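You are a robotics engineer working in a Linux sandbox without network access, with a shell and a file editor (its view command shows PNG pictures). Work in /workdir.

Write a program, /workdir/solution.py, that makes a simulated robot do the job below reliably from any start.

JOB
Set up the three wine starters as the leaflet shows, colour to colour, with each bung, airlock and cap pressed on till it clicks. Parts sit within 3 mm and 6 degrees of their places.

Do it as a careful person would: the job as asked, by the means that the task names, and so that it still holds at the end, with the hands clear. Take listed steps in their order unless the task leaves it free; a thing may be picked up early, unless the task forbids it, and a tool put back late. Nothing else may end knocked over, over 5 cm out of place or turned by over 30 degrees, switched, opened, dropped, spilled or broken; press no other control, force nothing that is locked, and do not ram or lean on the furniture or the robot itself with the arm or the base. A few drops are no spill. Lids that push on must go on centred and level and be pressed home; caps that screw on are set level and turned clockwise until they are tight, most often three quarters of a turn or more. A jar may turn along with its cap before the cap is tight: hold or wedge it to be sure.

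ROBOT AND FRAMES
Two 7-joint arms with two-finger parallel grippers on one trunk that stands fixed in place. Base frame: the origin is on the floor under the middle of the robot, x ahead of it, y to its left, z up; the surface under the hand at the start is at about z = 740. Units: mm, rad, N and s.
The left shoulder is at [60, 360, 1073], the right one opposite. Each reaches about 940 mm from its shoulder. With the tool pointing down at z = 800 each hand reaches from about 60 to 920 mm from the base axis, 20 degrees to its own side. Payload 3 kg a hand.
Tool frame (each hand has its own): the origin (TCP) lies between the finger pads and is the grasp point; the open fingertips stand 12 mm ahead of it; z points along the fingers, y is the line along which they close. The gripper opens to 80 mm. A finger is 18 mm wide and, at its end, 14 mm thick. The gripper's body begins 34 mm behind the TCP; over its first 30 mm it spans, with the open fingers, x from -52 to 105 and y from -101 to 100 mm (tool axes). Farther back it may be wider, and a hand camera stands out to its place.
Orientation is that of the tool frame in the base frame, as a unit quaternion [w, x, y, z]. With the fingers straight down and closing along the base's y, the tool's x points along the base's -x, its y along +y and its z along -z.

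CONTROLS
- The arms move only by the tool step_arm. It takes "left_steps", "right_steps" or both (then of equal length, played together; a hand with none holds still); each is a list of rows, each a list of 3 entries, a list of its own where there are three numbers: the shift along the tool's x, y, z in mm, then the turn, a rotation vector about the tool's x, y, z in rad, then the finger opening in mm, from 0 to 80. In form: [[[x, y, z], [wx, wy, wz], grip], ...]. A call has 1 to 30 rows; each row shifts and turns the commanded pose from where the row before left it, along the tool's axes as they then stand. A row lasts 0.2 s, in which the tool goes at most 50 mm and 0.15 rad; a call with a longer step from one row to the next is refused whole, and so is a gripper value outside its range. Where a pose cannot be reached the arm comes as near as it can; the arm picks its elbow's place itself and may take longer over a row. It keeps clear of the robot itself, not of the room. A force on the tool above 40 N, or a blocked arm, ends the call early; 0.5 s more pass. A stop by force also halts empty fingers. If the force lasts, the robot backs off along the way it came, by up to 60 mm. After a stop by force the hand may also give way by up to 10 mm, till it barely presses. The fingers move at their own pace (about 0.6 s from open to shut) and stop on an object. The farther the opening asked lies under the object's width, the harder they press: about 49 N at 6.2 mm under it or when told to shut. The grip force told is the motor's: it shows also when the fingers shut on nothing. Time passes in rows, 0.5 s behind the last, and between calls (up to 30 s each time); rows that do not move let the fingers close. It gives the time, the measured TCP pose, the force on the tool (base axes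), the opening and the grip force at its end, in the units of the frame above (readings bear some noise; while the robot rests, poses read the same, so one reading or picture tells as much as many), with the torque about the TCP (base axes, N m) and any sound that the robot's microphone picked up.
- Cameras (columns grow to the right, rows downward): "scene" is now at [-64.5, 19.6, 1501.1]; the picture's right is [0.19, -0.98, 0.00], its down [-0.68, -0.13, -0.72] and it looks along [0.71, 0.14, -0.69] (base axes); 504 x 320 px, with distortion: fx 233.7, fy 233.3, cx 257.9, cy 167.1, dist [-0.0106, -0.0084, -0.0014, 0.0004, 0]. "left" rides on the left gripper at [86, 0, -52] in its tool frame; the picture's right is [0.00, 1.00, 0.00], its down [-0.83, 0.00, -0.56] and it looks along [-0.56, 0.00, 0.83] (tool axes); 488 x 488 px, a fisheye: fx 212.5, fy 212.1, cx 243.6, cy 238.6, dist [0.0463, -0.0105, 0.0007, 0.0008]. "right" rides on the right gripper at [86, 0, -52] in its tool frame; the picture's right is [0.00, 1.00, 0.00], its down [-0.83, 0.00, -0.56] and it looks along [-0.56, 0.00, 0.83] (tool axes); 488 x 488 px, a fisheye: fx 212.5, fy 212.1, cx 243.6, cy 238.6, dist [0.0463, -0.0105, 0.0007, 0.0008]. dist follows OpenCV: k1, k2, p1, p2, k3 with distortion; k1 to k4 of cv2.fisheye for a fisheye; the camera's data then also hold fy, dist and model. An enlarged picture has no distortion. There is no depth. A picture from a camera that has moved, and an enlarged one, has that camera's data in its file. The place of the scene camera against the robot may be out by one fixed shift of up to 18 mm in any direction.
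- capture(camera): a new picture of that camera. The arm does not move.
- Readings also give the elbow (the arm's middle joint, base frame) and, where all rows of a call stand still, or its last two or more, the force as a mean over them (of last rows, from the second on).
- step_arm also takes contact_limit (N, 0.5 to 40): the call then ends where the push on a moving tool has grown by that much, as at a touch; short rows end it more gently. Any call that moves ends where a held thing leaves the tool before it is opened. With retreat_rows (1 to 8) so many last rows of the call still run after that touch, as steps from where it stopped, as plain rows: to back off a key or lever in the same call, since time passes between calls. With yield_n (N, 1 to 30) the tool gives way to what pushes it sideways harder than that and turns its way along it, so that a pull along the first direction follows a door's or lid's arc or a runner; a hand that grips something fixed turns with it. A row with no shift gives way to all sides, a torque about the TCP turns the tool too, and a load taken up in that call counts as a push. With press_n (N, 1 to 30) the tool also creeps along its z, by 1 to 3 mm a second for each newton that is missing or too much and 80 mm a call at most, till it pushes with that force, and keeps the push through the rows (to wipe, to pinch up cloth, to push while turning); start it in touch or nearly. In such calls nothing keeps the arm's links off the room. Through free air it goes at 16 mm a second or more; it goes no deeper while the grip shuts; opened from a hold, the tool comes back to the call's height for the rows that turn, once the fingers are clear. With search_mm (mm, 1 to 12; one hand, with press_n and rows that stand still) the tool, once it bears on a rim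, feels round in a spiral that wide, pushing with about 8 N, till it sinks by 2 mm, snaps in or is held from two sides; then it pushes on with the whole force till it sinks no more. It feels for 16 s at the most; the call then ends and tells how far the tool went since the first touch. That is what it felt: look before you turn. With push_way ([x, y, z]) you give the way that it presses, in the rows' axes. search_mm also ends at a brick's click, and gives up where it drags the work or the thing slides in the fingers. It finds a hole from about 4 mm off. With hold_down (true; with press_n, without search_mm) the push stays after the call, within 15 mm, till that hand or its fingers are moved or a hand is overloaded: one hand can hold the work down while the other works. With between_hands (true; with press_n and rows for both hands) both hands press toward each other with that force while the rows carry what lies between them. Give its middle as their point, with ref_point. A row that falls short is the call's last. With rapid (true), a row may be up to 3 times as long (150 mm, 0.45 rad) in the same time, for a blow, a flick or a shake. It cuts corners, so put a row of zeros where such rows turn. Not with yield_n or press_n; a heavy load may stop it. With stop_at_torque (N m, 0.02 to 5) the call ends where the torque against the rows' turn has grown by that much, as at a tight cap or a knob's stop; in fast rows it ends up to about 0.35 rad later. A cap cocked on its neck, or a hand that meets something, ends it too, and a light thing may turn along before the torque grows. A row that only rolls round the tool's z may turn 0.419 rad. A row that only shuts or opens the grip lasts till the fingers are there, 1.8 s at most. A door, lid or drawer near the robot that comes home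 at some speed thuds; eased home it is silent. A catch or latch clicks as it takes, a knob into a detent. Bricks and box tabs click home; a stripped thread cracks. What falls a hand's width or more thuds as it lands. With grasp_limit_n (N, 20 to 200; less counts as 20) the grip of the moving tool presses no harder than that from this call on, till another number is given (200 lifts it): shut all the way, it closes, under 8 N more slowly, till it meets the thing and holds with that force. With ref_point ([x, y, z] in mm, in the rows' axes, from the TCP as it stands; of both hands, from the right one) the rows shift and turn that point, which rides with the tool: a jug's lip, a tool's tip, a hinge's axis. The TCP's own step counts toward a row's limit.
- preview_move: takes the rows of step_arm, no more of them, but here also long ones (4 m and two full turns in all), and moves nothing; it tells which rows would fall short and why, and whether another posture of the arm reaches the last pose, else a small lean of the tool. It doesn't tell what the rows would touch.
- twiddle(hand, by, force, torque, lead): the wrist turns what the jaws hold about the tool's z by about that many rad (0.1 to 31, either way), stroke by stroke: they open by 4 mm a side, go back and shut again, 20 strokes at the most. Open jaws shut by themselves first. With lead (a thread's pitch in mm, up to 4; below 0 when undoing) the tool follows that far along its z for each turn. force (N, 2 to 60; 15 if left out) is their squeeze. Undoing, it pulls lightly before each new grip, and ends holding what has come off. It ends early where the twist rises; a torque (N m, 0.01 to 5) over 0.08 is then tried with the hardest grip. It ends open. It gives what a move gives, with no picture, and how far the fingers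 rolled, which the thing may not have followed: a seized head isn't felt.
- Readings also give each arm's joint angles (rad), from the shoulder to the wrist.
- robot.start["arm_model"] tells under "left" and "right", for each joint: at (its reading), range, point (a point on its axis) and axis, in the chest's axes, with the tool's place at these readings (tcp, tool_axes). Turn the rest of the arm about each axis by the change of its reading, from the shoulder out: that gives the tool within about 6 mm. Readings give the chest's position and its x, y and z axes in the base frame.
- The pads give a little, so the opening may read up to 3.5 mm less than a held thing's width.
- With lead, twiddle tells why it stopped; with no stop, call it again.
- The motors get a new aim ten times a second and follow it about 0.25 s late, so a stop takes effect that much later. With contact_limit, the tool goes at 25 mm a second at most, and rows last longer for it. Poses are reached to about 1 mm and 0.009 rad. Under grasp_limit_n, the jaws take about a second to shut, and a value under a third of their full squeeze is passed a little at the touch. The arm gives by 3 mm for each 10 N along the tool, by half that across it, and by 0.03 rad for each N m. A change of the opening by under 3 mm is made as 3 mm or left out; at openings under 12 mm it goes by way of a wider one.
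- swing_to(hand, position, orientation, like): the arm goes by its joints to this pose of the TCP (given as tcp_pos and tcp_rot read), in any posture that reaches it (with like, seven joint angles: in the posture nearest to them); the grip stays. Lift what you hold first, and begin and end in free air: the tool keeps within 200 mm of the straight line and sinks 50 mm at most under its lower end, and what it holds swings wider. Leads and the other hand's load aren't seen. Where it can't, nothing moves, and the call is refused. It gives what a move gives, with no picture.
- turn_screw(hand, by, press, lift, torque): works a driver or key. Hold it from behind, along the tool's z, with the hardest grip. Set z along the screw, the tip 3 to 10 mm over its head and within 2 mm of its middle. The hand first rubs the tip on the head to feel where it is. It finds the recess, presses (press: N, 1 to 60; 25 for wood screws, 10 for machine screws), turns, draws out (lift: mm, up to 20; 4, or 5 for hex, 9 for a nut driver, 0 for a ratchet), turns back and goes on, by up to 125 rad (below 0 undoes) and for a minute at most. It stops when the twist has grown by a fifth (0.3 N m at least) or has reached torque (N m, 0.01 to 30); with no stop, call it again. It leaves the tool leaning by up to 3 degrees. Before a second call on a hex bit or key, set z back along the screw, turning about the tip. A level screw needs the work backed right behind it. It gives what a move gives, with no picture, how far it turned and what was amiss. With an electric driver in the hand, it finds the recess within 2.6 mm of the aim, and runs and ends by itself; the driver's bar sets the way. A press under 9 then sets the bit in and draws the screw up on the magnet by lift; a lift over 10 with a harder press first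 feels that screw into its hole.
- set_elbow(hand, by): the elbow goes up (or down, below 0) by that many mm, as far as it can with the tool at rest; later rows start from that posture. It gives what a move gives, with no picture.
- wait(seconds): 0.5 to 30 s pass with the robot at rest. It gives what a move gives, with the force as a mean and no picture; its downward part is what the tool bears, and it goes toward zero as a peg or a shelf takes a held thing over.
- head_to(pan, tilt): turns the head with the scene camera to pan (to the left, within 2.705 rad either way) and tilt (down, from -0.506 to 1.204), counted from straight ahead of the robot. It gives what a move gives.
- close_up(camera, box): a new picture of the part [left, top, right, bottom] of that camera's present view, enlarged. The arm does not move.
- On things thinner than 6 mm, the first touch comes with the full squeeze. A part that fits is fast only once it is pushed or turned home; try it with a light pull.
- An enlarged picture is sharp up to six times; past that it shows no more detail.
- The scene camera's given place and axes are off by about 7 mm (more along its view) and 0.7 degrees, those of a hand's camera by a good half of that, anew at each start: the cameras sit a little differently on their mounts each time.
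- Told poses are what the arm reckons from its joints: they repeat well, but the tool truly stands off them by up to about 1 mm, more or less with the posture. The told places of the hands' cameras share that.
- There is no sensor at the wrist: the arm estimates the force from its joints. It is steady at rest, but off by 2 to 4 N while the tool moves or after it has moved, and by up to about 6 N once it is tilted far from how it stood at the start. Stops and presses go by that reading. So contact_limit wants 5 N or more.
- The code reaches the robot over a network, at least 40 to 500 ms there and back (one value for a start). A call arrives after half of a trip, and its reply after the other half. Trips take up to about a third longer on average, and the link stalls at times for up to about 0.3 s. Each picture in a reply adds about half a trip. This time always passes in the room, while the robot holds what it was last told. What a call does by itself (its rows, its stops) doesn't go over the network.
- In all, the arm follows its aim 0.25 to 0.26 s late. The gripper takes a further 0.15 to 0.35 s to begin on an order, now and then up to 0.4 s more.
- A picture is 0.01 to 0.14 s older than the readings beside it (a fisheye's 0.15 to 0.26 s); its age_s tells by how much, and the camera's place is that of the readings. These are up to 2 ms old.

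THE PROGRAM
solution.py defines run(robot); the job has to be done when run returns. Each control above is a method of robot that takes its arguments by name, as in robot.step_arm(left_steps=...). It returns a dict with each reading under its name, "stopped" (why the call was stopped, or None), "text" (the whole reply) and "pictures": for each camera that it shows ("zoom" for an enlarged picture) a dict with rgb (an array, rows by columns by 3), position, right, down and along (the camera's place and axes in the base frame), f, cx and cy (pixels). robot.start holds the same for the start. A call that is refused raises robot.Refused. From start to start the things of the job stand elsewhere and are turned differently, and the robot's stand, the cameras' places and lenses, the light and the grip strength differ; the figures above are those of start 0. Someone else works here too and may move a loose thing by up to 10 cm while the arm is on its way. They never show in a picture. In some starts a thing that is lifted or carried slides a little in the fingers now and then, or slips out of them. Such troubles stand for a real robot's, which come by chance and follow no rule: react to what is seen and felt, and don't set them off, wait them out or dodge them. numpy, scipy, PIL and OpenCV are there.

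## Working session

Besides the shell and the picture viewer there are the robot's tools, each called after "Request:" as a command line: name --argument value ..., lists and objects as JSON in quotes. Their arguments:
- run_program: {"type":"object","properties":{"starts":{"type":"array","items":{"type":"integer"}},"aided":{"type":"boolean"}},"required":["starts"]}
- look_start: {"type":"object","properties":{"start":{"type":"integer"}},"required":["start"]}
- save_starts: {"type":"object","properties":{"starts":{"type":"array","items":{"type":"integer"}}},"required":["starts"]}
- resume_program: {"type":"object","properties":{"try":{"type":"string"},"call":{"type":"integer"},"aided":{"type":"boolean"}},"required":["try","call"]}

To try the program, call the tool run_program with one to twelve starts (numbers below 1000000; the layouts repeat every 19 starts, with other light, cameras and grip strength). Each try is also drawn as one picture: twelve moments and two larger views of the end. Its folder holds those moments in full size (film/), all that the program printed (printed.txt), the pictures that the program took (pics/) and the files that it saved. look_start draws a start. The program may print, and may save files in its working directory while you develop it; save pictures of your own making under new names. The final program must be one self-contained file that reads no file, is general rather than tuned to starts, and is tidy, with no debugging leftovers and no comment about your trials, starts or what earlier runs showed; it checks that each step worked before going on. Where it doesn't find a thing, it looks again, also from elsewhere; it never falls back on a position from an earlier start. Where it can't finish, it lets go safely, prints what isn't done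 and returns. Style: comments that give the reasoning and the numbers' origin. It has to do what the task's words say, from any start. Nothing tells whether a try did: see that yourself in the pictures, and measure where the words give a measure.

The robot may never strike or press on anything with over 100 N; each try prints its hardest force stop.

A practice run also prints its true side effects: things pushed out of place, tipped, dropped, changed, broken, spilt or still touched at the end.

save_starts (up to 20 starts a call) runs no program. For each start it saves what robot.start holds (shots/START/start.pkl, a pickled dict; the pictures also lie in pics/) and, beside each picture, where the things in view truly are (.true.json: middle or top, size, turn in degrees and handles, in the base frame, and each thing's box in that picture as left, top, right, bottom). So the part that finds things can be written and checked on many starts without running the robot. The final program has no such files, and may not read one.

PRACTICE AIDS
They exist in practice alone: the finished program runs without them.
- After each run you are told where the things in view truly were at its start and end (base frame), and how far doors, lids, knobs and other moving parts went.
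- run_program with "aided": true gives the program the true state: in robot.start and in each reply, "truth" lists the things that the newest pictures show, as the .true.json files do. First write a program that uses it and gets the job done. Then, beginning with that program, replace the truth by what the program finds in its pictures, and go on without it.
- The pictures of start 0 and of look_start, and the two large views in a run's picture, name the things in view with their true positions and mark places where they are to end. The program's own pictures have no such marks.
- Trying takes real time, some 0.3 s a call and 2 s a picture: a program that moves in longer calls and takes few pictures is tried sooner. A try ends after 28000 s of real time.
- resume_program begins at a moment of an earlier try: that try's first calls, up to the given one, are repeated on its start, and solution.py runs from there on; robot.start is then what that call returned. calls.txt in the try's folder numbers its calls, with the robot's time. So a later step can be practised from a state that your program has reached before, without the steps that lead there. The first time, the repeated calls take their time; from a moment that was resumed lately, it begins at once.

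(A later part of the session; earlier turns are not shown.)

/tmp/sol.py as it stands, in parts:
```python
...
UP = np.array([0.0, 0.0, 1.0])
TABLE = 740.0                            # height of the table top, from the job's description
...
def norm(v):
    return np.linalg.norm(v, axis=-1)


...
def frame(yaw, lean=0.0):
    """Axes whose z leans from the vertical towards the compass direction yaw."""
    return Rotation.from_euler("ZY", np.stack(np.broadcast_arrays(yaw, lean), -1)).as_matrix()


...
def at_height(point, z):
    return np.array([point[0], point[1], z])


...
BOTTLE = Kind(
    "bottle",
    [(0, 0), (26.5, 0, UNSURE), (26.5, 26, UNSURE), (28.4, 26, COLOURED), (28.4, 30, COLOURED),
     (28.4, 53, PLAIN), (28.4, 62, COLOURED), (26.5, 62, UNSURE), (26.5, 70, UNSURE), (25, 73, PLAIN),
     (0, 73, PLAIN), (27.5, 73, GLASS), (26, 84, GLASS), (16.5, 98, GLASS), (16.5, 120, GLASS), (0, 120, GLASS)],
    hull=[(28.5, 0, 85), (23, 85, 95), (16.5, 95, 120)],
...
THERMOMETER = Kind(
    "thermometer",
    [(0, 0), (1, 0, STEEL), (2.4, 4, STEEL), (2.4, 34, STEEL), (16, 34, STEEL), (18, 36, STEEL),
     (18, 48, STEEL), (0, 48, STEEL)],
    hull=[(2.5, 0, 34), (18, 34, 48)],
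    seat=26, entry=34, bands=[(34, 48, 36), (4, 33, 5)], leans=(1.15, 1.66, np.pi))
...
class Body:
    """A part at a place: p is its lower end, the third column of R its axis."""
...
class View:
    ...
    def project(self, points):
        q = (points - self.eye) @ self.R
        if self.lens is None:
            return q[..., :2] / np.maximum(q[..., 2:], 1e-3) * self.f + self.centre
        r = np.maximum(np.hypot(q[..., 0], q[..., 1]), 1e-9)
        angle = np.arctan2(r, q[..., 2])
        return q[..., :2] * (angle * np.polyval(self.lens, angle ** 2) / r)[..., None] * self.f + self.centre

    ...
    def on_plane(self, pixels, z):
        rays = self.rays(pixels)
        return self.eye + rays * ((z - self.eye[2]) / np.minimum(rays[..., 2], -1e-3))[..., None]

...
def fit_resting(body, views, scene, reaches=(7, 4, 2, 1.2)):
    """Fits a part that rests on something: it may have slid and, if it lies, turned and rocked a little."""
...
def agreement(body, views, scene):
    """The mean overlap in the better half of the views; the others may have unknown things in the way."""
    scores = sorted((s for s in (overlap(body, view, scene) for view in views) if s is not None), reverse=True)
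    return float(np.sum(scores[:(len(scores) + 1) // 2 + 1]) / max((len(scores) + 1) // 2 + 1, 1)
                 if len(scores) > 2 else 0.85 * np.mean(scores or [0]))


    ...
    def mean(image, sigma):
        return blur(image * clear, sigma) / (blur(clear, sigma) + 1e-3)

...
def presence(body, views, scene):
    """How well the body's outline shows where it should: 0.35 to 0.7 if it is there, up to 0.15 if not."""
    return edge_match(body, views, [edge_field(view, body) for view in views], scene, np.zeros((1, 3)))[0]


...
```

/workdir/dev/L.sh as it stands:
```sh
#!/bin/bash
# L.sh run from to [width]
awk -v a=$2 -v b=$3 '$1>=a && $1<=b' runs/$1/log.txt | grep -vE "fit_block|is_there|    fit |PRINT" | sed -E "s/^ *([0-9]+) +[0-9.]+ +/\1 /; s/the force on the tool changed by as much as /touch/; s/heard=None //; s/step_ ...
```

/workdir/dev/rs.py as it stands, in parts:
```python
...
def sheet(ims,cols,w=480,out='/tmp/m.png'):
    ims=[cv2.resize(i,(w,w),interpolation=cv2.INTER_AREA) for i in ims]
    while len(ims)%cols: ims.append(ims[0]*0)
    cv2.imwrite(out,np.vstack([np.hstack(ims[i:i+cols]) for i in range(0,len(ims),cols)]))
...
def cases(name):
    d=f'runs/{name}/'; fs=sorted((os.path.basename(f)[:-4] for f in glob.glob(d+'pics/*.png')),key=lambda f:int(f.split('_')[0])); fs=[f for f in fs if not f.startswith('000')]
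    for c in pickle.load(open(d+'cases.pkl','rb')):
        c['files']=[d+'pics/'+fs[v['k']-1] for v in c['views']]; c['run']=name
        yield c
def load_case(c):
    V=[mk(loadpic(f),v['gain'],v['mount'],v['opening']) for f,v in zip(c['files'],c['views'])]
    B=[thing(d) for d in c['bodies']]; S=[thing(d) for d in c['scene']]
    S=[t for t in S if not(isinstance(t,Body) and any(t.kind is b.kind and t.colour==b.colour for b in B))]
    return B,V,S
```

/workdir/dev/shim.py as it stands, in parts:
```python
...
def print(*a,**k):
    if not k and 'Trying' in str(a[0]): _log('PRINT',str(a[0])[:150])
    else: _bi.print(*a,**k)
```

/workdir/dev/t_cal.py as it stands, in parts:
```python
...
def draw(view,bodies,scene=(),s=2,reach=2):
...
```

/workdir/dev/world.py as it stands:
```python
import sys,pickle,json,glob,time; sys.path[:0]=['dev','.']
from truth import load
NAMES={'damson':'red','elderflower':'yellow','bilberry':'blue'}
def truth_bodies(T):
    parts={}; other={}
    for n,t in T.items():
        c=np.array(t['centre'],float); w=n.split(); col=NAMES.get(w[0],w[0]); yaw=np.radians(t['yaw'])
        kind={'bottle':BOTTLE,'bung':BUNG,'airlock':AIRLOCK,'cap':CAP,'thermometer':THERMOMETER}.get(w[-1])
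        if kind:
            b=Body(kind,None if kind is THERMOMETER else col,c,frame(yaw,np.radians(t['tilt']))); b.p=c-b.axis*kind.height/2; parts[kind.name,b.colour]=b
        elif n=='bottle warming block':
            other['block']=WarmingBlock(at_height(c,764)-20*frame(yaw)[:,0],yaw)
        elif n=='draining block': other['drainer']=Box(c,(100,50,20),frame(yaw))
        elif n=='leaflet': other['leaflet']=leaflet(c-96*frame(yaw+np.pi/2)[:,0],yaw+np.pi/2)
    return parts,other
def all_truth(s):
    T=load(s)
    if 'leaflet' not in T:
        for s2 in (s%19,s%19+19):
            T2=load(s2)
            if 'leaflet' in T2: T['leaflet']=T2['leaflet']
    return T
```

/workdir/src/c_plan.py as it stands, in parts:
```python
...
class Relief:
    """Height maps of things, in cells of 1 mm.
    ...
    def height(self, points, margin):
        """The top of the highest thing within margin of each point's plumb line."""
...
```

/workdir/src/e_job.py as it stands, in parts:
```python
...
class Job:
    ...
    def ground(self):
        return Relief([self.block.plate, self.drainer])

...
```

View /tmp/m.png

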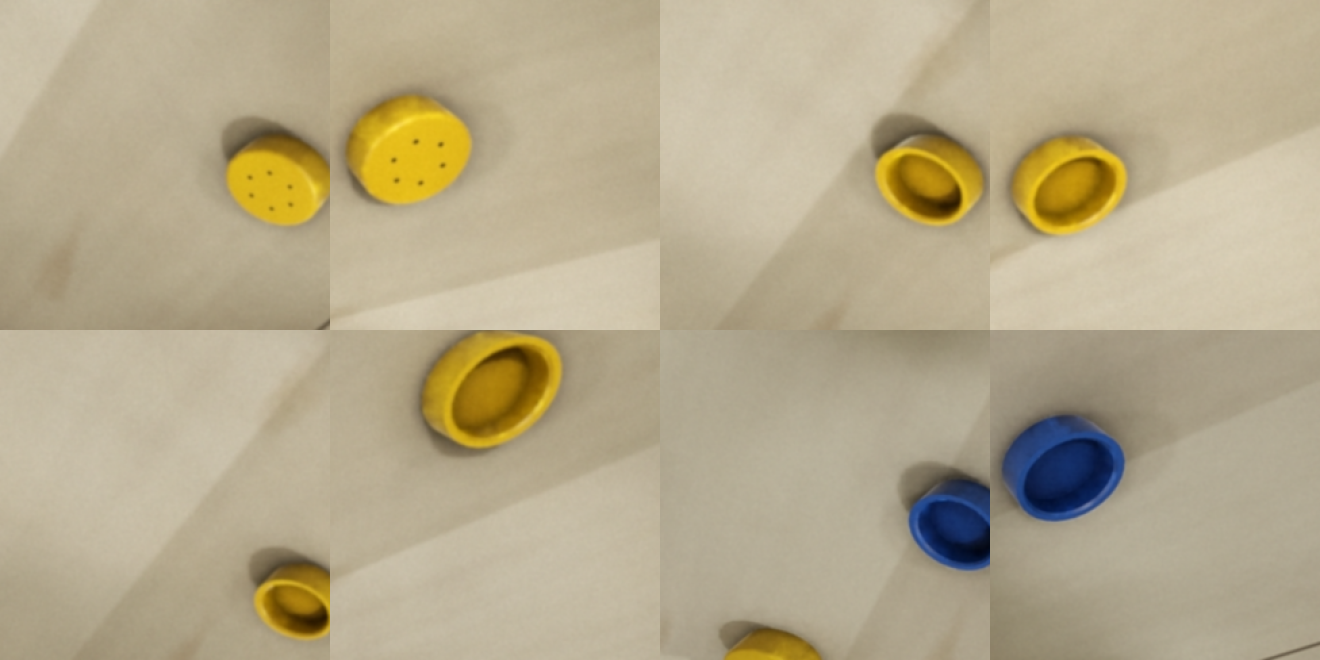

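```bash
cd /workdir && echo 44; dev/L.sh 025_start44 335 400 170 | grep -v "lim=6" | tail -16; echo 49; dev/L.sh 025_start49 355 470 170 | grep -v "lim=6\|lim=10"| tail -26
```

```text
44
345 taken [ 780.7 -243.9  759.4] lean 92.8 err [-4.3  2.1  1.4] tilt 92 age 0 w 34.0
350 lowered True [ 478.6 -229.8  756.6] lean 65.7 err [-7.4  0.2  5.6] tilt 65 age 0 over 5.0
352 put [ 478.1 -230.   751.5] lean 65.9 err [-7.9  1.   0.5] tilt 65 age 0
361 swing left from [0.014, 0.182, 1.014, 1.897, -0.166, 1.155, -1.358] to [0.932, 0.099, 0.042, 1.899, -0.003, 1.145, -1.47]
364 located thermometer [ 486.9 -229.9  752.1] lean 68.0 err [0.9 1.1 1.1] tilt 65 age 0 cpu 2
364 plan thermometer  1.09 left slant -40 h 51.0 w 36 spins [  0. 240.] to [718.  41. 766.] 0.0 cpu 0.4
373 taken [ 486.8 -232.1  751.2] lean 64.5 err [ 0.8 -0.1  0.2] tilt 65 age 0 w 34.0
374 [lim=None] stop=the held thing left the tool; the commanded  F=[1.2, 1.2, -1.6] z=911.1 w=0.0
374 put_home TROUBLE the left hand did not get there: stopped in row 5 (left hand): the held thing left the tool; the commanded pose is now the measured one
374 {leftpos: [462.4, -232.1, 911.1], leftrot: [-0.001, 0.976, -0.002, 0.219], leftq: [1.009, 0.604, 0.021, 1.689, -0.62, 0.707, -1.672], left_elbow: [189.9, 150.1, 1286.
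393 located thermometer [501.6  61.1 775.5] lean 66.0 err [ 54.6 294.1  11.5] tilt 180 age 0 cpu 5
393 plan thermometer  inf cpu 2.4
49
359 taken [ 702.3 -340.8  751.1] lean 64.4 err [-1.7 -3.8  0.1] tilt 65 age 0 w 34.2
368 aimed [572.9 122.9 844.9] lean 0.3 err [ 2.9 -0.1 -3.1] tilt 9 age 0  slid(tool) [-0.5 -1.1  0.2]
371 lowered False [573.4 122.8 820.6] lean 0.3 err [ 3.4 -0.2 -3.4] tilt 9 age 0 over 30.6
375 aimed [570.  123.2 844.4] lean 0.0 err [ 4.  -0.8 -3.6] tilt 9 age 0  slid(tool) [-0.6 -0.5 -1. ]
378 lowered False [570.3 123.5 820.8] lean 0.1 err [ 3.3 -0.5 -3.2] tilt 9 age 0 over 30.8
385 aimed [574.  122.3 845. ] lean 0.1 err [ 3.  -0.7 -3. ] tilt 9 age 0  slid(tool) [-0.4 -1.4 -0.4]
388 lowered False [575.8 123.7 804.2] lean 1.0 err [ 2.8 -0.3 -2.8] tilt 6 age 0 over 14.2
395 aimed [569.8 123.9 843.7] lean 0.2 err [ 2.8 -0.1 -2.3] tilt 7 age 0  slid(tool) [-0.5 -1.3  0.5]
398 lowered False [569.1 123.3 821.5] lean 0.2 err [ 2.1  0.3 -2.5] tilt 7 age 0 over 31.5
405 aimed [576.3 121.7 843.7] lean 0.2 err [ 2.3 -0.3 -2.3] tilt 7 age 0  slid(tool) [-0.4 -1.8  0.6]
408 lowered False [576.  122.7 803.3] lean 0.7 err [ 3.  -0.3 -2.7] tilt 7 age 0 over 13.3
409 put_home TROUBLE the thermometer did not go into its place
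414 lowered True [ 703.6 -340.4  749.7] lean 64.8 err [ 0.6 -3.4 -2.3] tilt 69 age 0 over -1.3
416 put [ 702.3 -340.8  751.1] lean 64.4 err [-1.7 -2.8  0.1] tilt 65 age 0
424 located thermometer [ 702.9 -340.1  751.5] lean 65.9 err [-1.1 -2.1  0.5] tilt 65 age 0 cpu 2
424 plan thermometer  2.95 right slant -65 h 49.2 w 36 spins [0. 0.] to [ 710. -440.  742.] 1.15 cpu 4.3
434 taken [ 703.4 -339.5  751. ] lean 63.9 err [ 0.4 -0.5  0. ] tilt 65 age 0 w 34.2
438 lowered True [ 721.2 -421.6  751.5] lean 66.0 err [-0.8 -0.6 -0.5] tilt 67 age 0 over 0.1
440 put [ 721.  -421.   751.5] lean 65.9 err [-2.   2.   0.5] tilt 65 age 0
448 located thermometer [ 721.8 -423.9  751.1] lean 64.4 err [-1.2 -0.9  0.1] tilt 65 age 0 cpu 2
448 plan thermometer  1.4 right slant -30 h 50.9 w 36 spins [  0. 350.] to [572. 122. 766.] 0.0 cpu 0.3
458 taken [ 722.9 -424.2  751.2] lean 64.7 err [-0.1 -1.2  0.2] tilt 65 age 0 w 33.9
463 aimed [572.8 123.8 844.5] lean 0.2 err [-0.2 -0.2 -0.5] tilt 0 age 0  slid(tool) [ 0.6 -0.2 -0.2]
464 lowered True [572.9 123.6 789.8] lean 0.1 err [ 0.9 -0.4 -0.2] tilt 1 age 0 over -0.2
468 put [574.  123.3 790. ] lean 0.0 err [ 2.  -0.7  0. ] tilt 0 age 0
```

```bash
cd /workdir && cat > dev/rc.py <<'E'
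__name__='x'
exec(open('dev/rs.py').read())
def rec_cases(pattern='02[2-9]*'):
    for d in sorted(glob.glob('runs/'+pattern)):
        name=d[5:]
        if not os.path.exists(d+'/cases.pkl') or name[:3] in('023','024'): continue
        for c in cases(name):
            if c['what']=='is' and c['by'][0]=='recognise': yield c
def setup(c):
    B,V,S=load_case(c); boxes=[t for t in S if isinstance(t,Box)]; ground=Relief(boxes[:2])
    spot=np.mean([v.on_plane(v.shape/2.,TABLE+25) for v in V],0); spot=at_height(spot,ground.height(spot,1))
    return B[0],spot,V,S,ground
E
cat > /tmp/r1.py <<'E'
exec(open('dev/rc.py').read())
for c in rec_cases():
    b,spot,V,S,g=setup(c); t=c['truth']; e=norm(b.middle-t['centre']); pr=presence(b,V,S); d=norm(spot[:2]-t['centre'][:2])
    if (pr>.25)!=(e<6) or (d<60 and pr<.3) or abs(np.degrees(b.lean)-t['tilt'])>8 and pr>.25 or (pr>.18 and e>6): print(c['run'][-2:],c['n'],b,'pres',round(pr,2),'err',round(e),'lean',round(np.degrees(b.lean)),t['tilt'],'spot off',round(d))
E
python3 /tmp/r1.py
```

```text
t4 84 yellow bottle pres 0.52 err 41 lean 90 90 spot off 223
44 78 blue bottle pres 0.25 err 32 lean 90 52 spot off 121
44 86 blue bottle pres 0.24 err 38 lean 90 52 spot off 113
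44 116 blue bottle pres 0.12 err 3 lean 0 52 spot off 111
44 124 blue bottle pres 0.3 err 40 lean 90 52 spot off 138
44 384 thermometer pres 0.21 err 21 lean 65 180 spot off 98
44 393 thermometer pres 0.31 err 299 lean 66 180 spot off 234
45 399 yellow cap pres 0.19 err 18 lean 91 180 spot off 46
45 407 yellow cap pres 0.74 err 0 lean 0 180 spot off 20
45 419 yellow cap pres 0.78 err 1 lean 0 180 spot off 52
45 488 yellow cap pres 0.78 err 1 lean 0 180 spot off 25
45 554 yellow cap pres 0.78 err 0 lean 0 180 spot off 25
45 622 yellow cap pres 0.78 err 1 lean 0 180 spot off 24
45 688 yellow cap pres 0.78 err 0 lean 0 180 spot off 25
45 758 yellow cap pres 0.78 err 0 lean 0 180 spot off 25
45 829 yellow cap pres 0.78 err 1 lean 0 180 spot off 23
47 97 yellow bottle pres 0.51 err 62 lean 90 90 spot off 225
49 101 red bottle pres 0.41 err 22 lean 90 90 spot off 36
50 60 yellow bottle pres 0.51 err 28 lean 90 87 spot off 254
51 91 yellow bottle pres 0.47 err 35 lean 90 90 spot off 101
51 109 yellow bottle pres 0.53 err 33 lean 91 90 spot off 141
55 123 yellow bottle pres 0.53 err 40 lean 89 91 spot off 229
56 425 thermometer pres 0.12 err 31 lean 96 180 spot off 55
```

```bash
cd /workdir && cat > /tmp/r2.py <<'E'
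exec(open('dev/rc.py').read())
ims=[]
for c in rec_cases():
    b,spot,V,S,g=setup(c); t=c['truth']
    if b.kind is not BOTTLE or t['tilt']<80 or norm(b.middle-t['centre'])<6 or presence(b,V,S)<.25: continue
    best=[]
    for yaw in np.radians(np.arange(0,360,5)):
        q=Body(BOTTLE,b.colour,(0,0,0),frame(yaw,np.pi/2)); q.p=np.array(t['centre'])-60*q.axis; best.append((presence(q,V,S)+agreement(q,V,S),yaw,q))
    q=max(best,key=lambda x:x[0])[2]; fit_resting(q,V,S,reaches=(3,2,1.2,1.2))
    print(c['run'][-2:],c['n'],b,'chosen',round(presence(b,V,S),2),round(agreement(b,V,S),2),round(np.degrees(b.yaw)),'true',round(presence(q,V,S),2),round(agreement(q,V,S),2),round(np.degrees(q.yaw)),t['yaw'])
    ims.append(draw(V[0],[b],S,1,3)); ims.append(draw(V[1],[b],S,1,3))
sheet(ims[:12],4,340)
E
python3 /tmp/r2.py
```

```text
t4 84 yellow bottle chosen 0.52 0.17 -180 true 0.5 0.47 1 91.0
47 97 yellow bottle chosen 0.51 0.11 -119 true 0.5 0.45 59 149.0
49 101 red bottle chosen 0.41 0.02 180 true 0.43 0.69 178 -93.0
50 60 yellow bottle chosen 0.51 0.14 -11 true 0.51 0.51 -14 -104.0
51 91 yellow bottle chosen 0.47 0.39 9 true 0.46 0.57 -172 -83.0
51 109 yellow bottle chosen 0.53 0.31 12 true 0.49 0.53 -173 -83.0
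55 123 yellow bottle chosen 0.53 0.14 -162 true 0.51 0.55 16 104.0
```

View /tmp/m.png

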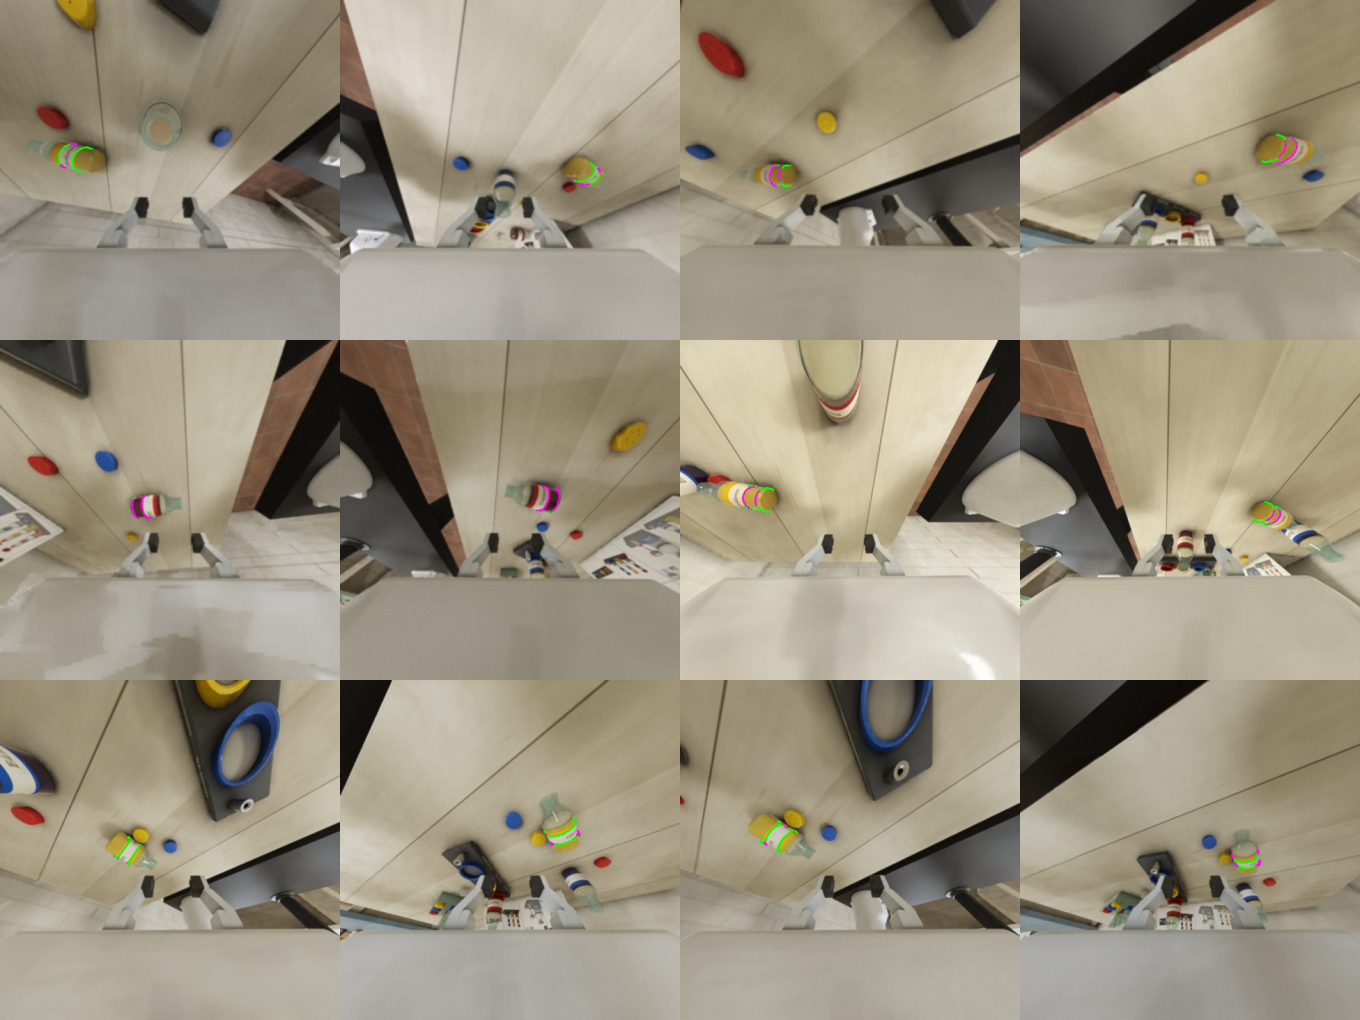

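```bash
cd /workdir && cat > /tmp/r3.py <<'E'
exec(open('dev/rc.py').read())
import collections
ims=[]; D=collections.defaultdict(list)
for c in rec_cases():
    b,spot,V,S,g=setup(c); t=c['truth']; e=norm(b.middle-t['centre'])
    D[b.kind.name,e<6].append(round(presence(b,V,S),2))
    if b.kind is THERMOMETER and t['tilt']==180:
        q=Body(THERMOMETER,None,np.array(t['centre'])+24*UP,frame(0.,np.pi)); fit_resting(q,V,S,reaches=(3,2,1.2,1.2))
        print(c['run'],c['n'],round(presence(b,V,S),2),round(e),'true',round(presence(q,V,S),2),[v.project(q.middle).round() for v in V])
        if c['n'] in(384,393,425): ims+=[draw(v,[b],S,1,3) for v in V]
for k in D: print(k,*sorted(D[k]))
sheet(ims[:6],3,400)
E
python3 /tmp/r3.py
```

```text
025_start44 384 0.21 21 true 0.54 [array([336., 183.]), array([170., 404.])]
025_start44 393 0.31 299 true 0.42 [array([-263.,  -77.]), array([208., 453.])]
025_start56 425 0.12 31 true 0.51 [array([312., 344.]), array([285., 190.])]
025_start56 433 0.49 1 true 0.49 [array([319., 263.]), array([228., 377.])]
('thermometer', np.True_) 0.31 0.36 0.36 0.36 0.38 0.4 0.44 0.45 0.45 0.46 0.46 0.46 0.46 0.47 0.49 0.49 0.5 0.51 0.52 0.52 0.52 0.53 0.55 0.55 0.56 0.56 0.59 0.6 0.61
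('bottle', np.True_) 0.12 0.32 0.32 0.34 0.36 0.37 0.38 0.39 0.4 0.43 0.43 0.43 0.44 0.44 0.45 0.45 0.45 0.45 0.46 0.48 0.48 0.49 0.5 0.5 0.5 0.51 0.51 0.51 0.51 0.53
('bottle', np.False_) 0.02 0.04 0.13 0.13 0.16 0.24 0.25 0.3 0.41 0.47 0.51 0.51 0.52 0.53 0.53
('bung', np.True_) 0.78 0.79 0.79 0.8 0.8 0.8 0.81
('airlock', np.True_) 0.46 0.5 0.63
('cap', np.False_) 0.04 0.05 0.05 0.19
('cap', np.True_) 0.7 0.74 0.75 0.78 0.78 0.78 0.78 0.78 0.78 0.78 0.78 0.78 0.79 0.8
('thermometer', np.False_) 0.12 0.21 0.31
```

View /tmp/m.png

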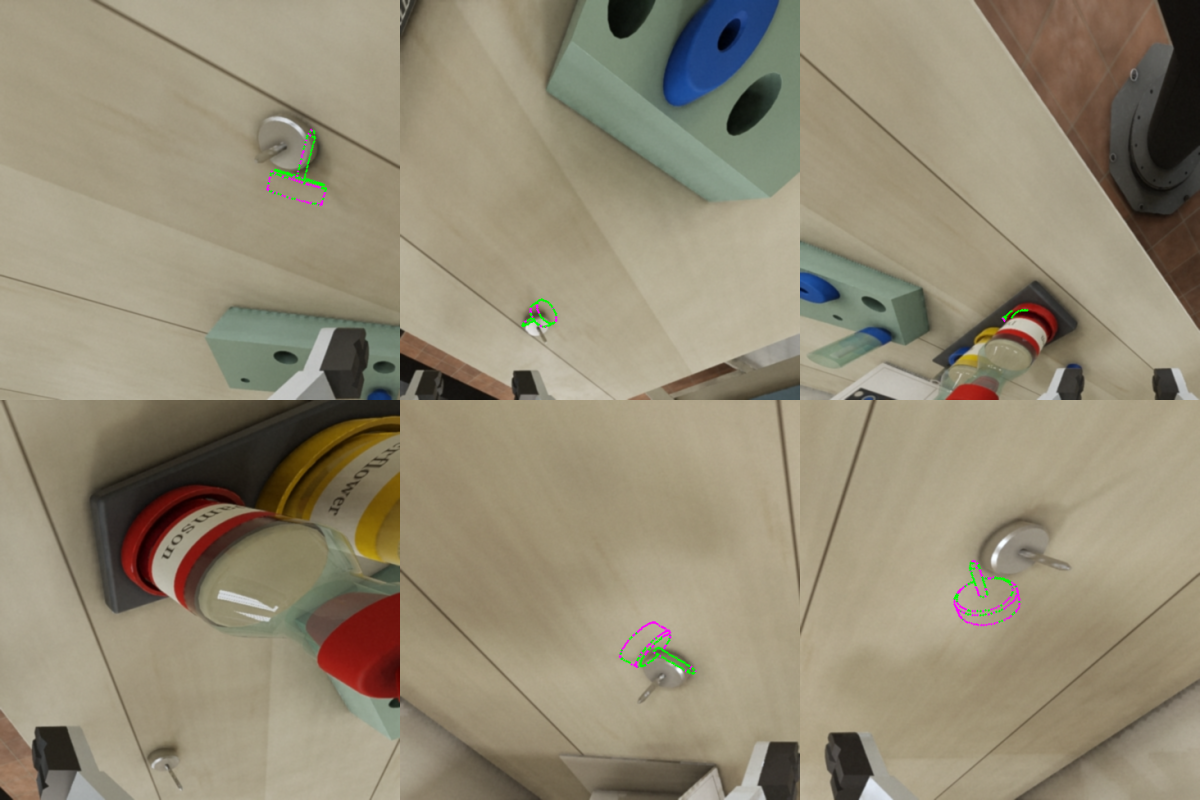

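```bash
cd /workdir && wc -l src/*.py dev/*.py && cat src/a_things.py
```

```text
   344 src/a_things.py
   561 src/b_vision.py
   269 src/c_plan.py
   181 src/d_arm.py
   375 src/e_job.py
    74 dev/base.py
    22 dev/drop.py
    23 dev/e1.py
    33 dev/e2.py
    48 dev/e3.py
    21 dev/e4.py
     8 dev/io_.py
    20 dev/m1.py
    36 dev/m2.py
     6 dev/m3.py
    10 dev/m4.py
    15 dev/m5.py
    29 dev/pl.py
    12 dev/rc.py
    40 dev/rs.py
   126 dev/shim.py
    20 dev/sv.py
    11 dev/sv2.py
    11 dev/t1.py
    16 dev/t2.py
    24 dev/t_cal.py
    10 dev/t_inv.py
     9 dev/t_j.py
    15 dev/t_l.py
    10 dev/t_m.py
    13 dev/t_p.py
    18 dev/t_p2.py
    15 dev/t_p3.py
    29 dev/t_plan.py
    16 dev/t_plan2.py
    14 dev/t_s.py
     6 dev/t_w.py
    88 dev/vis0.py
    22 dev/world.py
  2600 total
"""Sets up the three wine starters as the leaflet shows.

The leaflet's order is: bottles into the rings of the warming block, bungs into the
bottles, airlocks into the bungs, caps onto the airlocks, all colour to colour, and
last the thermometer into the block's steel pocket.

All parts are solids of revolution. They are found and measured by fitting their
known outlines to the pictures of the hand cameras, whose mounts are calibrated
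first on the block's three rings. Every part is looked at just before it is taken,
and again in the fingers, together with its place, just before it goes in.

Units are mm, rad and N. Part sizes were measured in enlarged pictures.
"""
from contextlib import suppress
from dataclasses import dataclass
from itertools import permutations

import cv2
import numpy as np
from scipy.ndimage import gaussian_filter1d
from scipy.spatial.transform import Rotation

COLOURS = ("red", "yellow", "blue")
UP = np.array([0.0, 0.0, 1.0])
TABLE = 740.0                            # height of the table top, from the job's description
WORK_AREA = (200.0, 980.0, 800.0)        # least x, greatest x, greatest |y| that a hand can get near


class Trouble(Exception):
    """A step did not work."""


# ----------------------------------------------------------------------------- geometry

def norm(v):
    return np.linalg.norm(v, axis=-1)


def unit(v):
    v = np.asarray(v, float)
    return v / np.maximum(norm(v), 1e-9)[..., None]


def rot(vector):
    return Rotation.from_rotvec(vector).as_matrix()


def rotvec(matrix):
    return Rotation.from_matrix(matrix).as_rotvec()


def wrap(angle):
    return (angle + np.pi) % (2 * np.pi) - np.pi


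def frame(yaw, lean=0.0):
    """Axes whose z leans from the vertical towards the compass direction yaw."""
    return Rotation.from_euler("ZY", np.stack(np.broadcast_arrays(yaw, lean), -1)).as_matrix()


def tool_axes(yaw, tilt=0.0):
    """Tool axes with the fingers down, turned by yaw and tilted about the line along which they close.

    A tilt below 0 lowers the camera's side; at yaw 0 the fingers then point ahead.
    """
    return frame(yaw, np.pi + np.asarray(tilt))


def at_height(point, z):
    return np.array([point[0], point[1], z])


def in_work_area(points):
    x, y = points[..., 0], points[..., 1]
    return (x > WORK_AREA[0]) & (x < WORK_AREA[1]) & (np.abs(y) < WORK_AREA[2])


# ----------------------------------------------------------------------------- the things

# What a surface looks like: the part's own colour, something else, maybe coloured
# (wine, or colour behind glass), bare steel, clear glass. Glass has no outline but dims other things.
COLOURED, PLAIN, UNSURE, STEEL, GLASS = range(5)


@dataclass(eq=False)
class Kind:
    """A kind of part. Heights count along its axis, from its lower end as it is fitted."""
    name: str
    profile: list            # (radius, height, look of the strip that ends here)
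    hull: list               # (radius, from, to): cylinders for the hand to keep clear of
    found_at: float = 0.0    # height over the table at which it waits
    seat: float = 0.0        # height over the table when it is home
    entry: float = 0.0       # how far it goes into its place
    bands: tuple = ()        # (from, to, diameter): where the pads may lie
    leans: tuple = ()        # angles from upright in which it can rest on the table

    def __post_init__(self):
        pairs = list(zip(self.profile, self.profile[1:]))
        self.strips = np.array([[*a[:2], *b[:2]] for a, b in pairs], float)
        self.looks = np.array([b[2] for _, b in pairs])
        self.height = max(top for _, _, top in self.hull)
        self.radius = max(radius for radius, _, _ in self.hull)
        self.bulk = np.mean(max(self.hull)[1:])      # height of the middle of its thickest piece
        self.rims = np.array(sorted({p[:2] for p in self.profile if p[0] > 0}), float)

    def rest_height(self, lean):
        """Height of the lower end over the surface on which the part rests."""
        return float(np.max(self.rims[:, 0] * np.sin(lean) - self.rims[:, 1] * np.cos(lean)))


RING = Kind(
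    "ring",
    [(35, 0), (35, 15.5, COLOURED), (32.2, 15.5, COLOURED), (29.2, 12.5, COLOURED), (29.2, 0, COLOURED),
     (0, 0, PLAIN)],
    hull=[(35, 0, 16)], found_at=24)
POCKET = Kind(
    "pocket",
    [(9, 0), (9, 36, STEEL), (5.3, 36, STEEL), (3, 33.5, STEEL), (3, 0, PLAIN)],
    hull=[(9, 0, 36)], found_at=24)
BOTTLE = Kind(
    "bottle",
    [(0, 0), (26.5, 0, UNSURE), (26.5, 26, UNSURE), (28.4, 26, COLOURED), (28.4, 30, COLOURED),
     (28.4, 53, PLAIN), (28.4, 62, COLOURED), (26.5, 62, UNSURE), (26.5, 70, UNSURE), (25, 73, PLAIN),
     (0, 73, PLAIN), (27.5, 73, GLASS), (26, 84, GLASS), (16.5, 98, GLASS), (16.5, 120, GLASS), (0, 120, GLASS)],
    hull=[(28.5, 0, 85), (23, 85, 95), (16.5, 95, 120)],
    seat=24, entry=16, bands=[(99, 120, 32)], leans=(0.0, np.pi / 2))
BUNG = Kind(
    "bung",
    [(4.3, 0), (9.3, 0, COLOURED), (12.2, 6.5, COLOURED), (12.2, 14, COLOURED), (17, 14, COLOURED),
     (17.7, 14.7, COLOURED), (17.7, 26, COLOURED), (16.7, 27, COLOURED), (5.5, 27, COLOURED),
     (4.3, 25.5, COLOURED), (4.3, 0, UNSURE)],
    hull=[(12.2, 0, 14), (17.7, 14, 27)],
    found_at=26, seat=130, entry=14, bands=[(14, 27, 36)], leans=(0.0, 1.1, np.pi / 2, np.pi))
AIRLOCK = Kind(
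    "airlock",
    [(0, 0), (3, 0, COLOURED), (4, 4, COLOURED), (4, 20, COLOURED), (9, 20, COLOURED), (15, 26, COLOURED),
     (15, 36, COLOURED), (13, 36, UNSURE), (13, 58, PLAIN), (0, 58, PLAIN), (15, 58, GLASS), (15, 78, GLASS),
     (0, 78, GLASS)],
    hull=[(4, 0, 20), (15, 20, 78)],
    found_at=20, seat=137, entry=20, bands=[(46, 78, 30)], leans=(np.pi / 2,))
CAP = Kind(
    "cap",
    [(0, 11), (15.5, 11, COLOURED), (15.5, 0, COLOURED), (18.5, 0, COLOURED), (18.5, 14.5, COLOURED),
     (17, 16, COLOURED), (0, 16, COLOURED)],
    hull=[(18.5, 0, 16)],
    seat=204, entry=11, bands=[(0, 16, 37)], leans=(0.0, np.pi / 2, np.pi))
THERMOMETER = Kind(
    "thermometer",
    [(0, 0), (1, 0, STEEL), (2.4, 4, STEEL), (2.4, 34, STEEL), (16, 34, STEEL), (18, 36, STEEL),
     (18, 48, STEEL), (0, 48, STEEL)],
    hull=[(2.5, 0, 34), (18, 34, 48)],
    seat=26, entry=34, bands=[(34, 48, 36), (4, 33, 5)], leans=(1.15, 1.66, np.pi))
STACK = (BOTTLE, BUNG, AIRLOCK, CAP)
STEPS = (*STACK, THERMOMETER)
CLICKING = (BUNG, AIRLOCK, CAP)


class Body:
    """A part at a place: p is its lower end, the third column of R its axis."""

    def __init__(self, kind, colour, p, R=None):
        self.kind, self.colour = kind, colour
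        self.p = np.array(p, float)
        self.R = np.eye(3) if R is None else R
        self.stretch = np.ones(3)      # along the columns of R, for rubber in a grip

    def __str__(self):
        return f"{self.colour} {self.kind.name}" if self.colour else self.kind.name

    @property
    def axis(self):
        return self.R[:, 2]

    @property
    def lean(self):
        return float(np.arccos(np.clip(self.axis[2], -1, 1)))

    @property
    def yaw(self):
        """The compass direction in which it leans."""
        return float(np.arctan2(-self.R[0, 1], self.R[1, 1]) if np.sin(self.lean) < 0.1 else
                     np.arctan2(self.axis[1], self.axis[0]))

    @property
    def is_fallen_bottle(self):
        return self.kind is BOTTLE and self.lean > 1

    @property
    def middle(self):
        return self.point(self.kind.height / 2)

    @property
    def size(self):
        """Radius of a ball about the middle that holds the part."""
        return np.hypot(self.kind.radius, self.kind.height / 2)

    def point(self, height):
        return self.p + height * self.axis

    def copy(self):
        return Body(self.kind, self.colour, self.p, self.R)

    def to_world(self, points):
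        return points * self.stretch @ self.R.T + self.p

    def to_own(self, points):
        return (points - self.p) @ self.R / self.stretch

    def pieces(self):
        """Points on the rims of each cylinder of the hull."""
        a = np.linspace(0, 2 * np.pi, 24, endpoint=False)
        return [self.to_world(np.vstack([np.c_[r * np.cos(a), r * np.sin(a), np.full(24, z)] for z in ends]))
                for r, *ends in self.kind.hull]

    def skin(self):
        return np.vstack(self.pieces())

    def hit(self, eye, rays, glass=True):
        """For each ray: the distance to the first strip that it meets, and that strip's number."""
        r0, z0, r1, z1 = self.kind.strips[glass | (self.kind.looks != GLASS)].T[:, :, None]
        (ox, oy, oz), (dx, dy, dz) = self.to_own(eye), self.to_own(self.p + rays).T
        A, B, C = dx * dx + dy * dy, dx * ox + dy * oy, ox * ox + oy * oy     # radius^2 = A t^2 + 2 B t + C
        flat = z0 == z1
        slope = (r1 - r0) / np.where(flat, 1, z1 - z0)
        r_eye = r0 + slope * (oz - z0)
        a, b, c = A - (slope * dz) ** 2, B - slope * r_eye * dz, C - r_eye ** 2
        first = np.full(a.shape, np.inf)
        with np.errstate(all="ignore"):
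            root = np.sqrt(b * b - a * c)
            for t in ((-b - root) / a, (-b + root) / a):
                z = oz + t * dz
                first = np.where(~flat & (t > 0) & (t < first) & ((z - z0) * (z - z1) <= 0), t, first)
            t = (z0 - oz) / dz
            r = np.sqrt(A * t * t + 2 * B * t + C)
            first = np.where(flat & (t > 0) & ((r - r0) * (r - r1) <= 0), t, first)
        return first.min(0), first.argmin(0)


class Box:
    """A box about its middle; it hides things and is in the hand's way."""
    colour = None

    def __init__(self, middle, half, R=None):
        self.middle, self.half = np.array(middle, float), np.array(half, float)
        self.R = np.eye(3) if R is None else R
        self.size = norm(self.half)

    def placed(self, p, R):
        return Box(p + R @ self.middle, self.half, R @ self.R)

    def skin(self, spacing):
        """Points on the faces, about spacing apart."""
        grid = np.stack(np.meshgrid(*[np.linspace(-1, 1, int(np.ceil(2 * h / spacing)) + 1) for h in self.half]), -1)
        grid = grid.reshape(-1, 3)
        return (grid[np.abs(grid).max(1) == 1] * self.half) @ self.R.T + self.middle

    def pieces(self):
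        """The corners of slices of the box, thin enough to follow its lean in steps of 5 mm."""
        count = 1 + int(2 * self.half[2] * norm(self.R[:2, 2]) / 5)
        cuts = np.linspace(-1, 1, count + 1)
        return [np.array([(x, y, z) for x in (-1, 1) for y in (-1, 1) for z in ends]) * self.half @ self.R.T
                + self.middle for ends in zip(cuts, cuts[1:])]

    def hit(self, eye, rays, glass=True):
        o, d = (eye - self.middle) @ self.R, rays @ self.R
        with np.errstate(all="ignore"):
            t0, t1 = (-self.half - o) / d, (self.half - o) / d
        near, far = np.minimum(t0, t1).max(-1), np.maximum(t0, t1).min(-1)
        return np.where((near < far) & (near > 0), near, np.inf), None


class WarmingBlock:
    """The block with its rings and pocket. Its x runs from the red ring to the blue one."""
    PITCH = 85.0
    POCKET_AT = np.array([146.0, -15.0, 0.0])      # from the yellow ring
    PLATE = Box((20, 0, -12), (149, 48, 12))

    def __init__(self, p, yaw):
        self.rings = {c: Body(RING, c, p) for c in COLOURS}
        self.pocket = Body(POCKET, None, p)
        self.place(p, yaw)

    def place(self, p, yaw):
        """p is the middle of the yellow ring's floor."""
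        self.p, self.yaw, R = np.array(p, float), yaw, frame(yaw)
        for step, ring in zip((-1, 0, 1), self.rings.values()):
            ring.p, ring.R = self.p + step * self.PITCH * R[:, 0], R
        self.pocket.p, self.pocket.R = self.p + R @ self.POCKET_AT, R
        self.plate = self.PLATE.placed(self.p, R)

    def things(self):
        return [self.plate, self.pocket, *self.rings.values()]


ROWS_APART = 55.0      # the draining block's row of bungs from its row of airlocks


def draining_block(bungs, airlocks):
    """The draining block, from the two rows that stand in it, which are centred 26 mm off its middle."""
    rows = [np.array([b.p[:2] for b in row]) for row in (bungs, airlocks)]
    along = np.linalg.svd(np.vstack([row - row.mean(0) for row in rows]))[2][0]
    apart = rows[1].mean(0) - rows[0].mean(0)
    along = along * np.sign(along[0] * apart[1] - along[1] * apart[0])
    middle = np.vstack(rows).mean(0) + 26 * along
    return Box((*middle, TABLE + 20), (100, 50, 20), frame(np.arctan2(along[1], along[0])))


LEAFLET_WIDTH, LEAFLET_LENGTH, LEAFLET_LEAN = 420.0, 297.0, 0.47      # an A3 card that leans back


def leaflet(foot, yaw):
    """The leaflet as a slab behind its face; foot is the middle of its lower edge, yaw the way to its back."""
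    slab = Box((20, 0, LEAFLET_LENGTH / 2), (20, LEAFLET_WIDTH / 2, LEAFLET_LENGTH / 2))
    return slab.placed(at_height(foot, TABLE), frame(yaw, LEAFLET_LEAN))


# The gripper in the tool frame: the sizes given for it, split into boxes as it shows in pictures.
PALM = Box((0, 0, -68), (22, 103, 34))
BACK_BOX = Box((-37, 0, -65), (16, 19, 21))
CAMERA_BOX = Box((89.5, 0, -66), (13, 14, 13), frame(0.0, -0.597))
CAMERA_STALK = Box((50, 0, -80), (33, 8, 8), frame(0.0, -0.38))
WRIST = Body(Kind("wrist", [], hull=[(46, -215, -160), (46, -160, -105)]), None, (0, 0, 0))
WRIST_KNOBS = [Box((-60, side * 60, -122), (18, 18, 18)) for side in (-1, 1)]
HAND_POINTS = np.vstack([WRIST.skin()] + [box.skin(12) for box in (PALM, BACK_BOX, CAMERA_BOX, CAMERA_STALK,
                                                                   *WRIST_KNOBS)])


def finger_boxes(opening):
    """Each finger: its pad, and the part that slants outward from there to the palm."""
    boxes = []
    for side in (-1, 1):
        boxes.append(Box((0, side * (opening / 2 + 7), 2), (9, 7, 10)))
        boxes.append(Box((0, side * (opening / 2 + 15.5), -19), (10.5, 7, 14), rot([side * 0.5, 0, 0])))
    return boxes


FINGER_POINTS = np.vstack([box.skin(9) for box in finger_boxes(0.1)])


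def finger_points(opening):
    """Points on the fingers, for one opening or an array of them."""
    return FINGER_POINTS + np.multiply.outer(opening / 2, np.sign(FINGER_POINTS) * [0, 1, 0])
```

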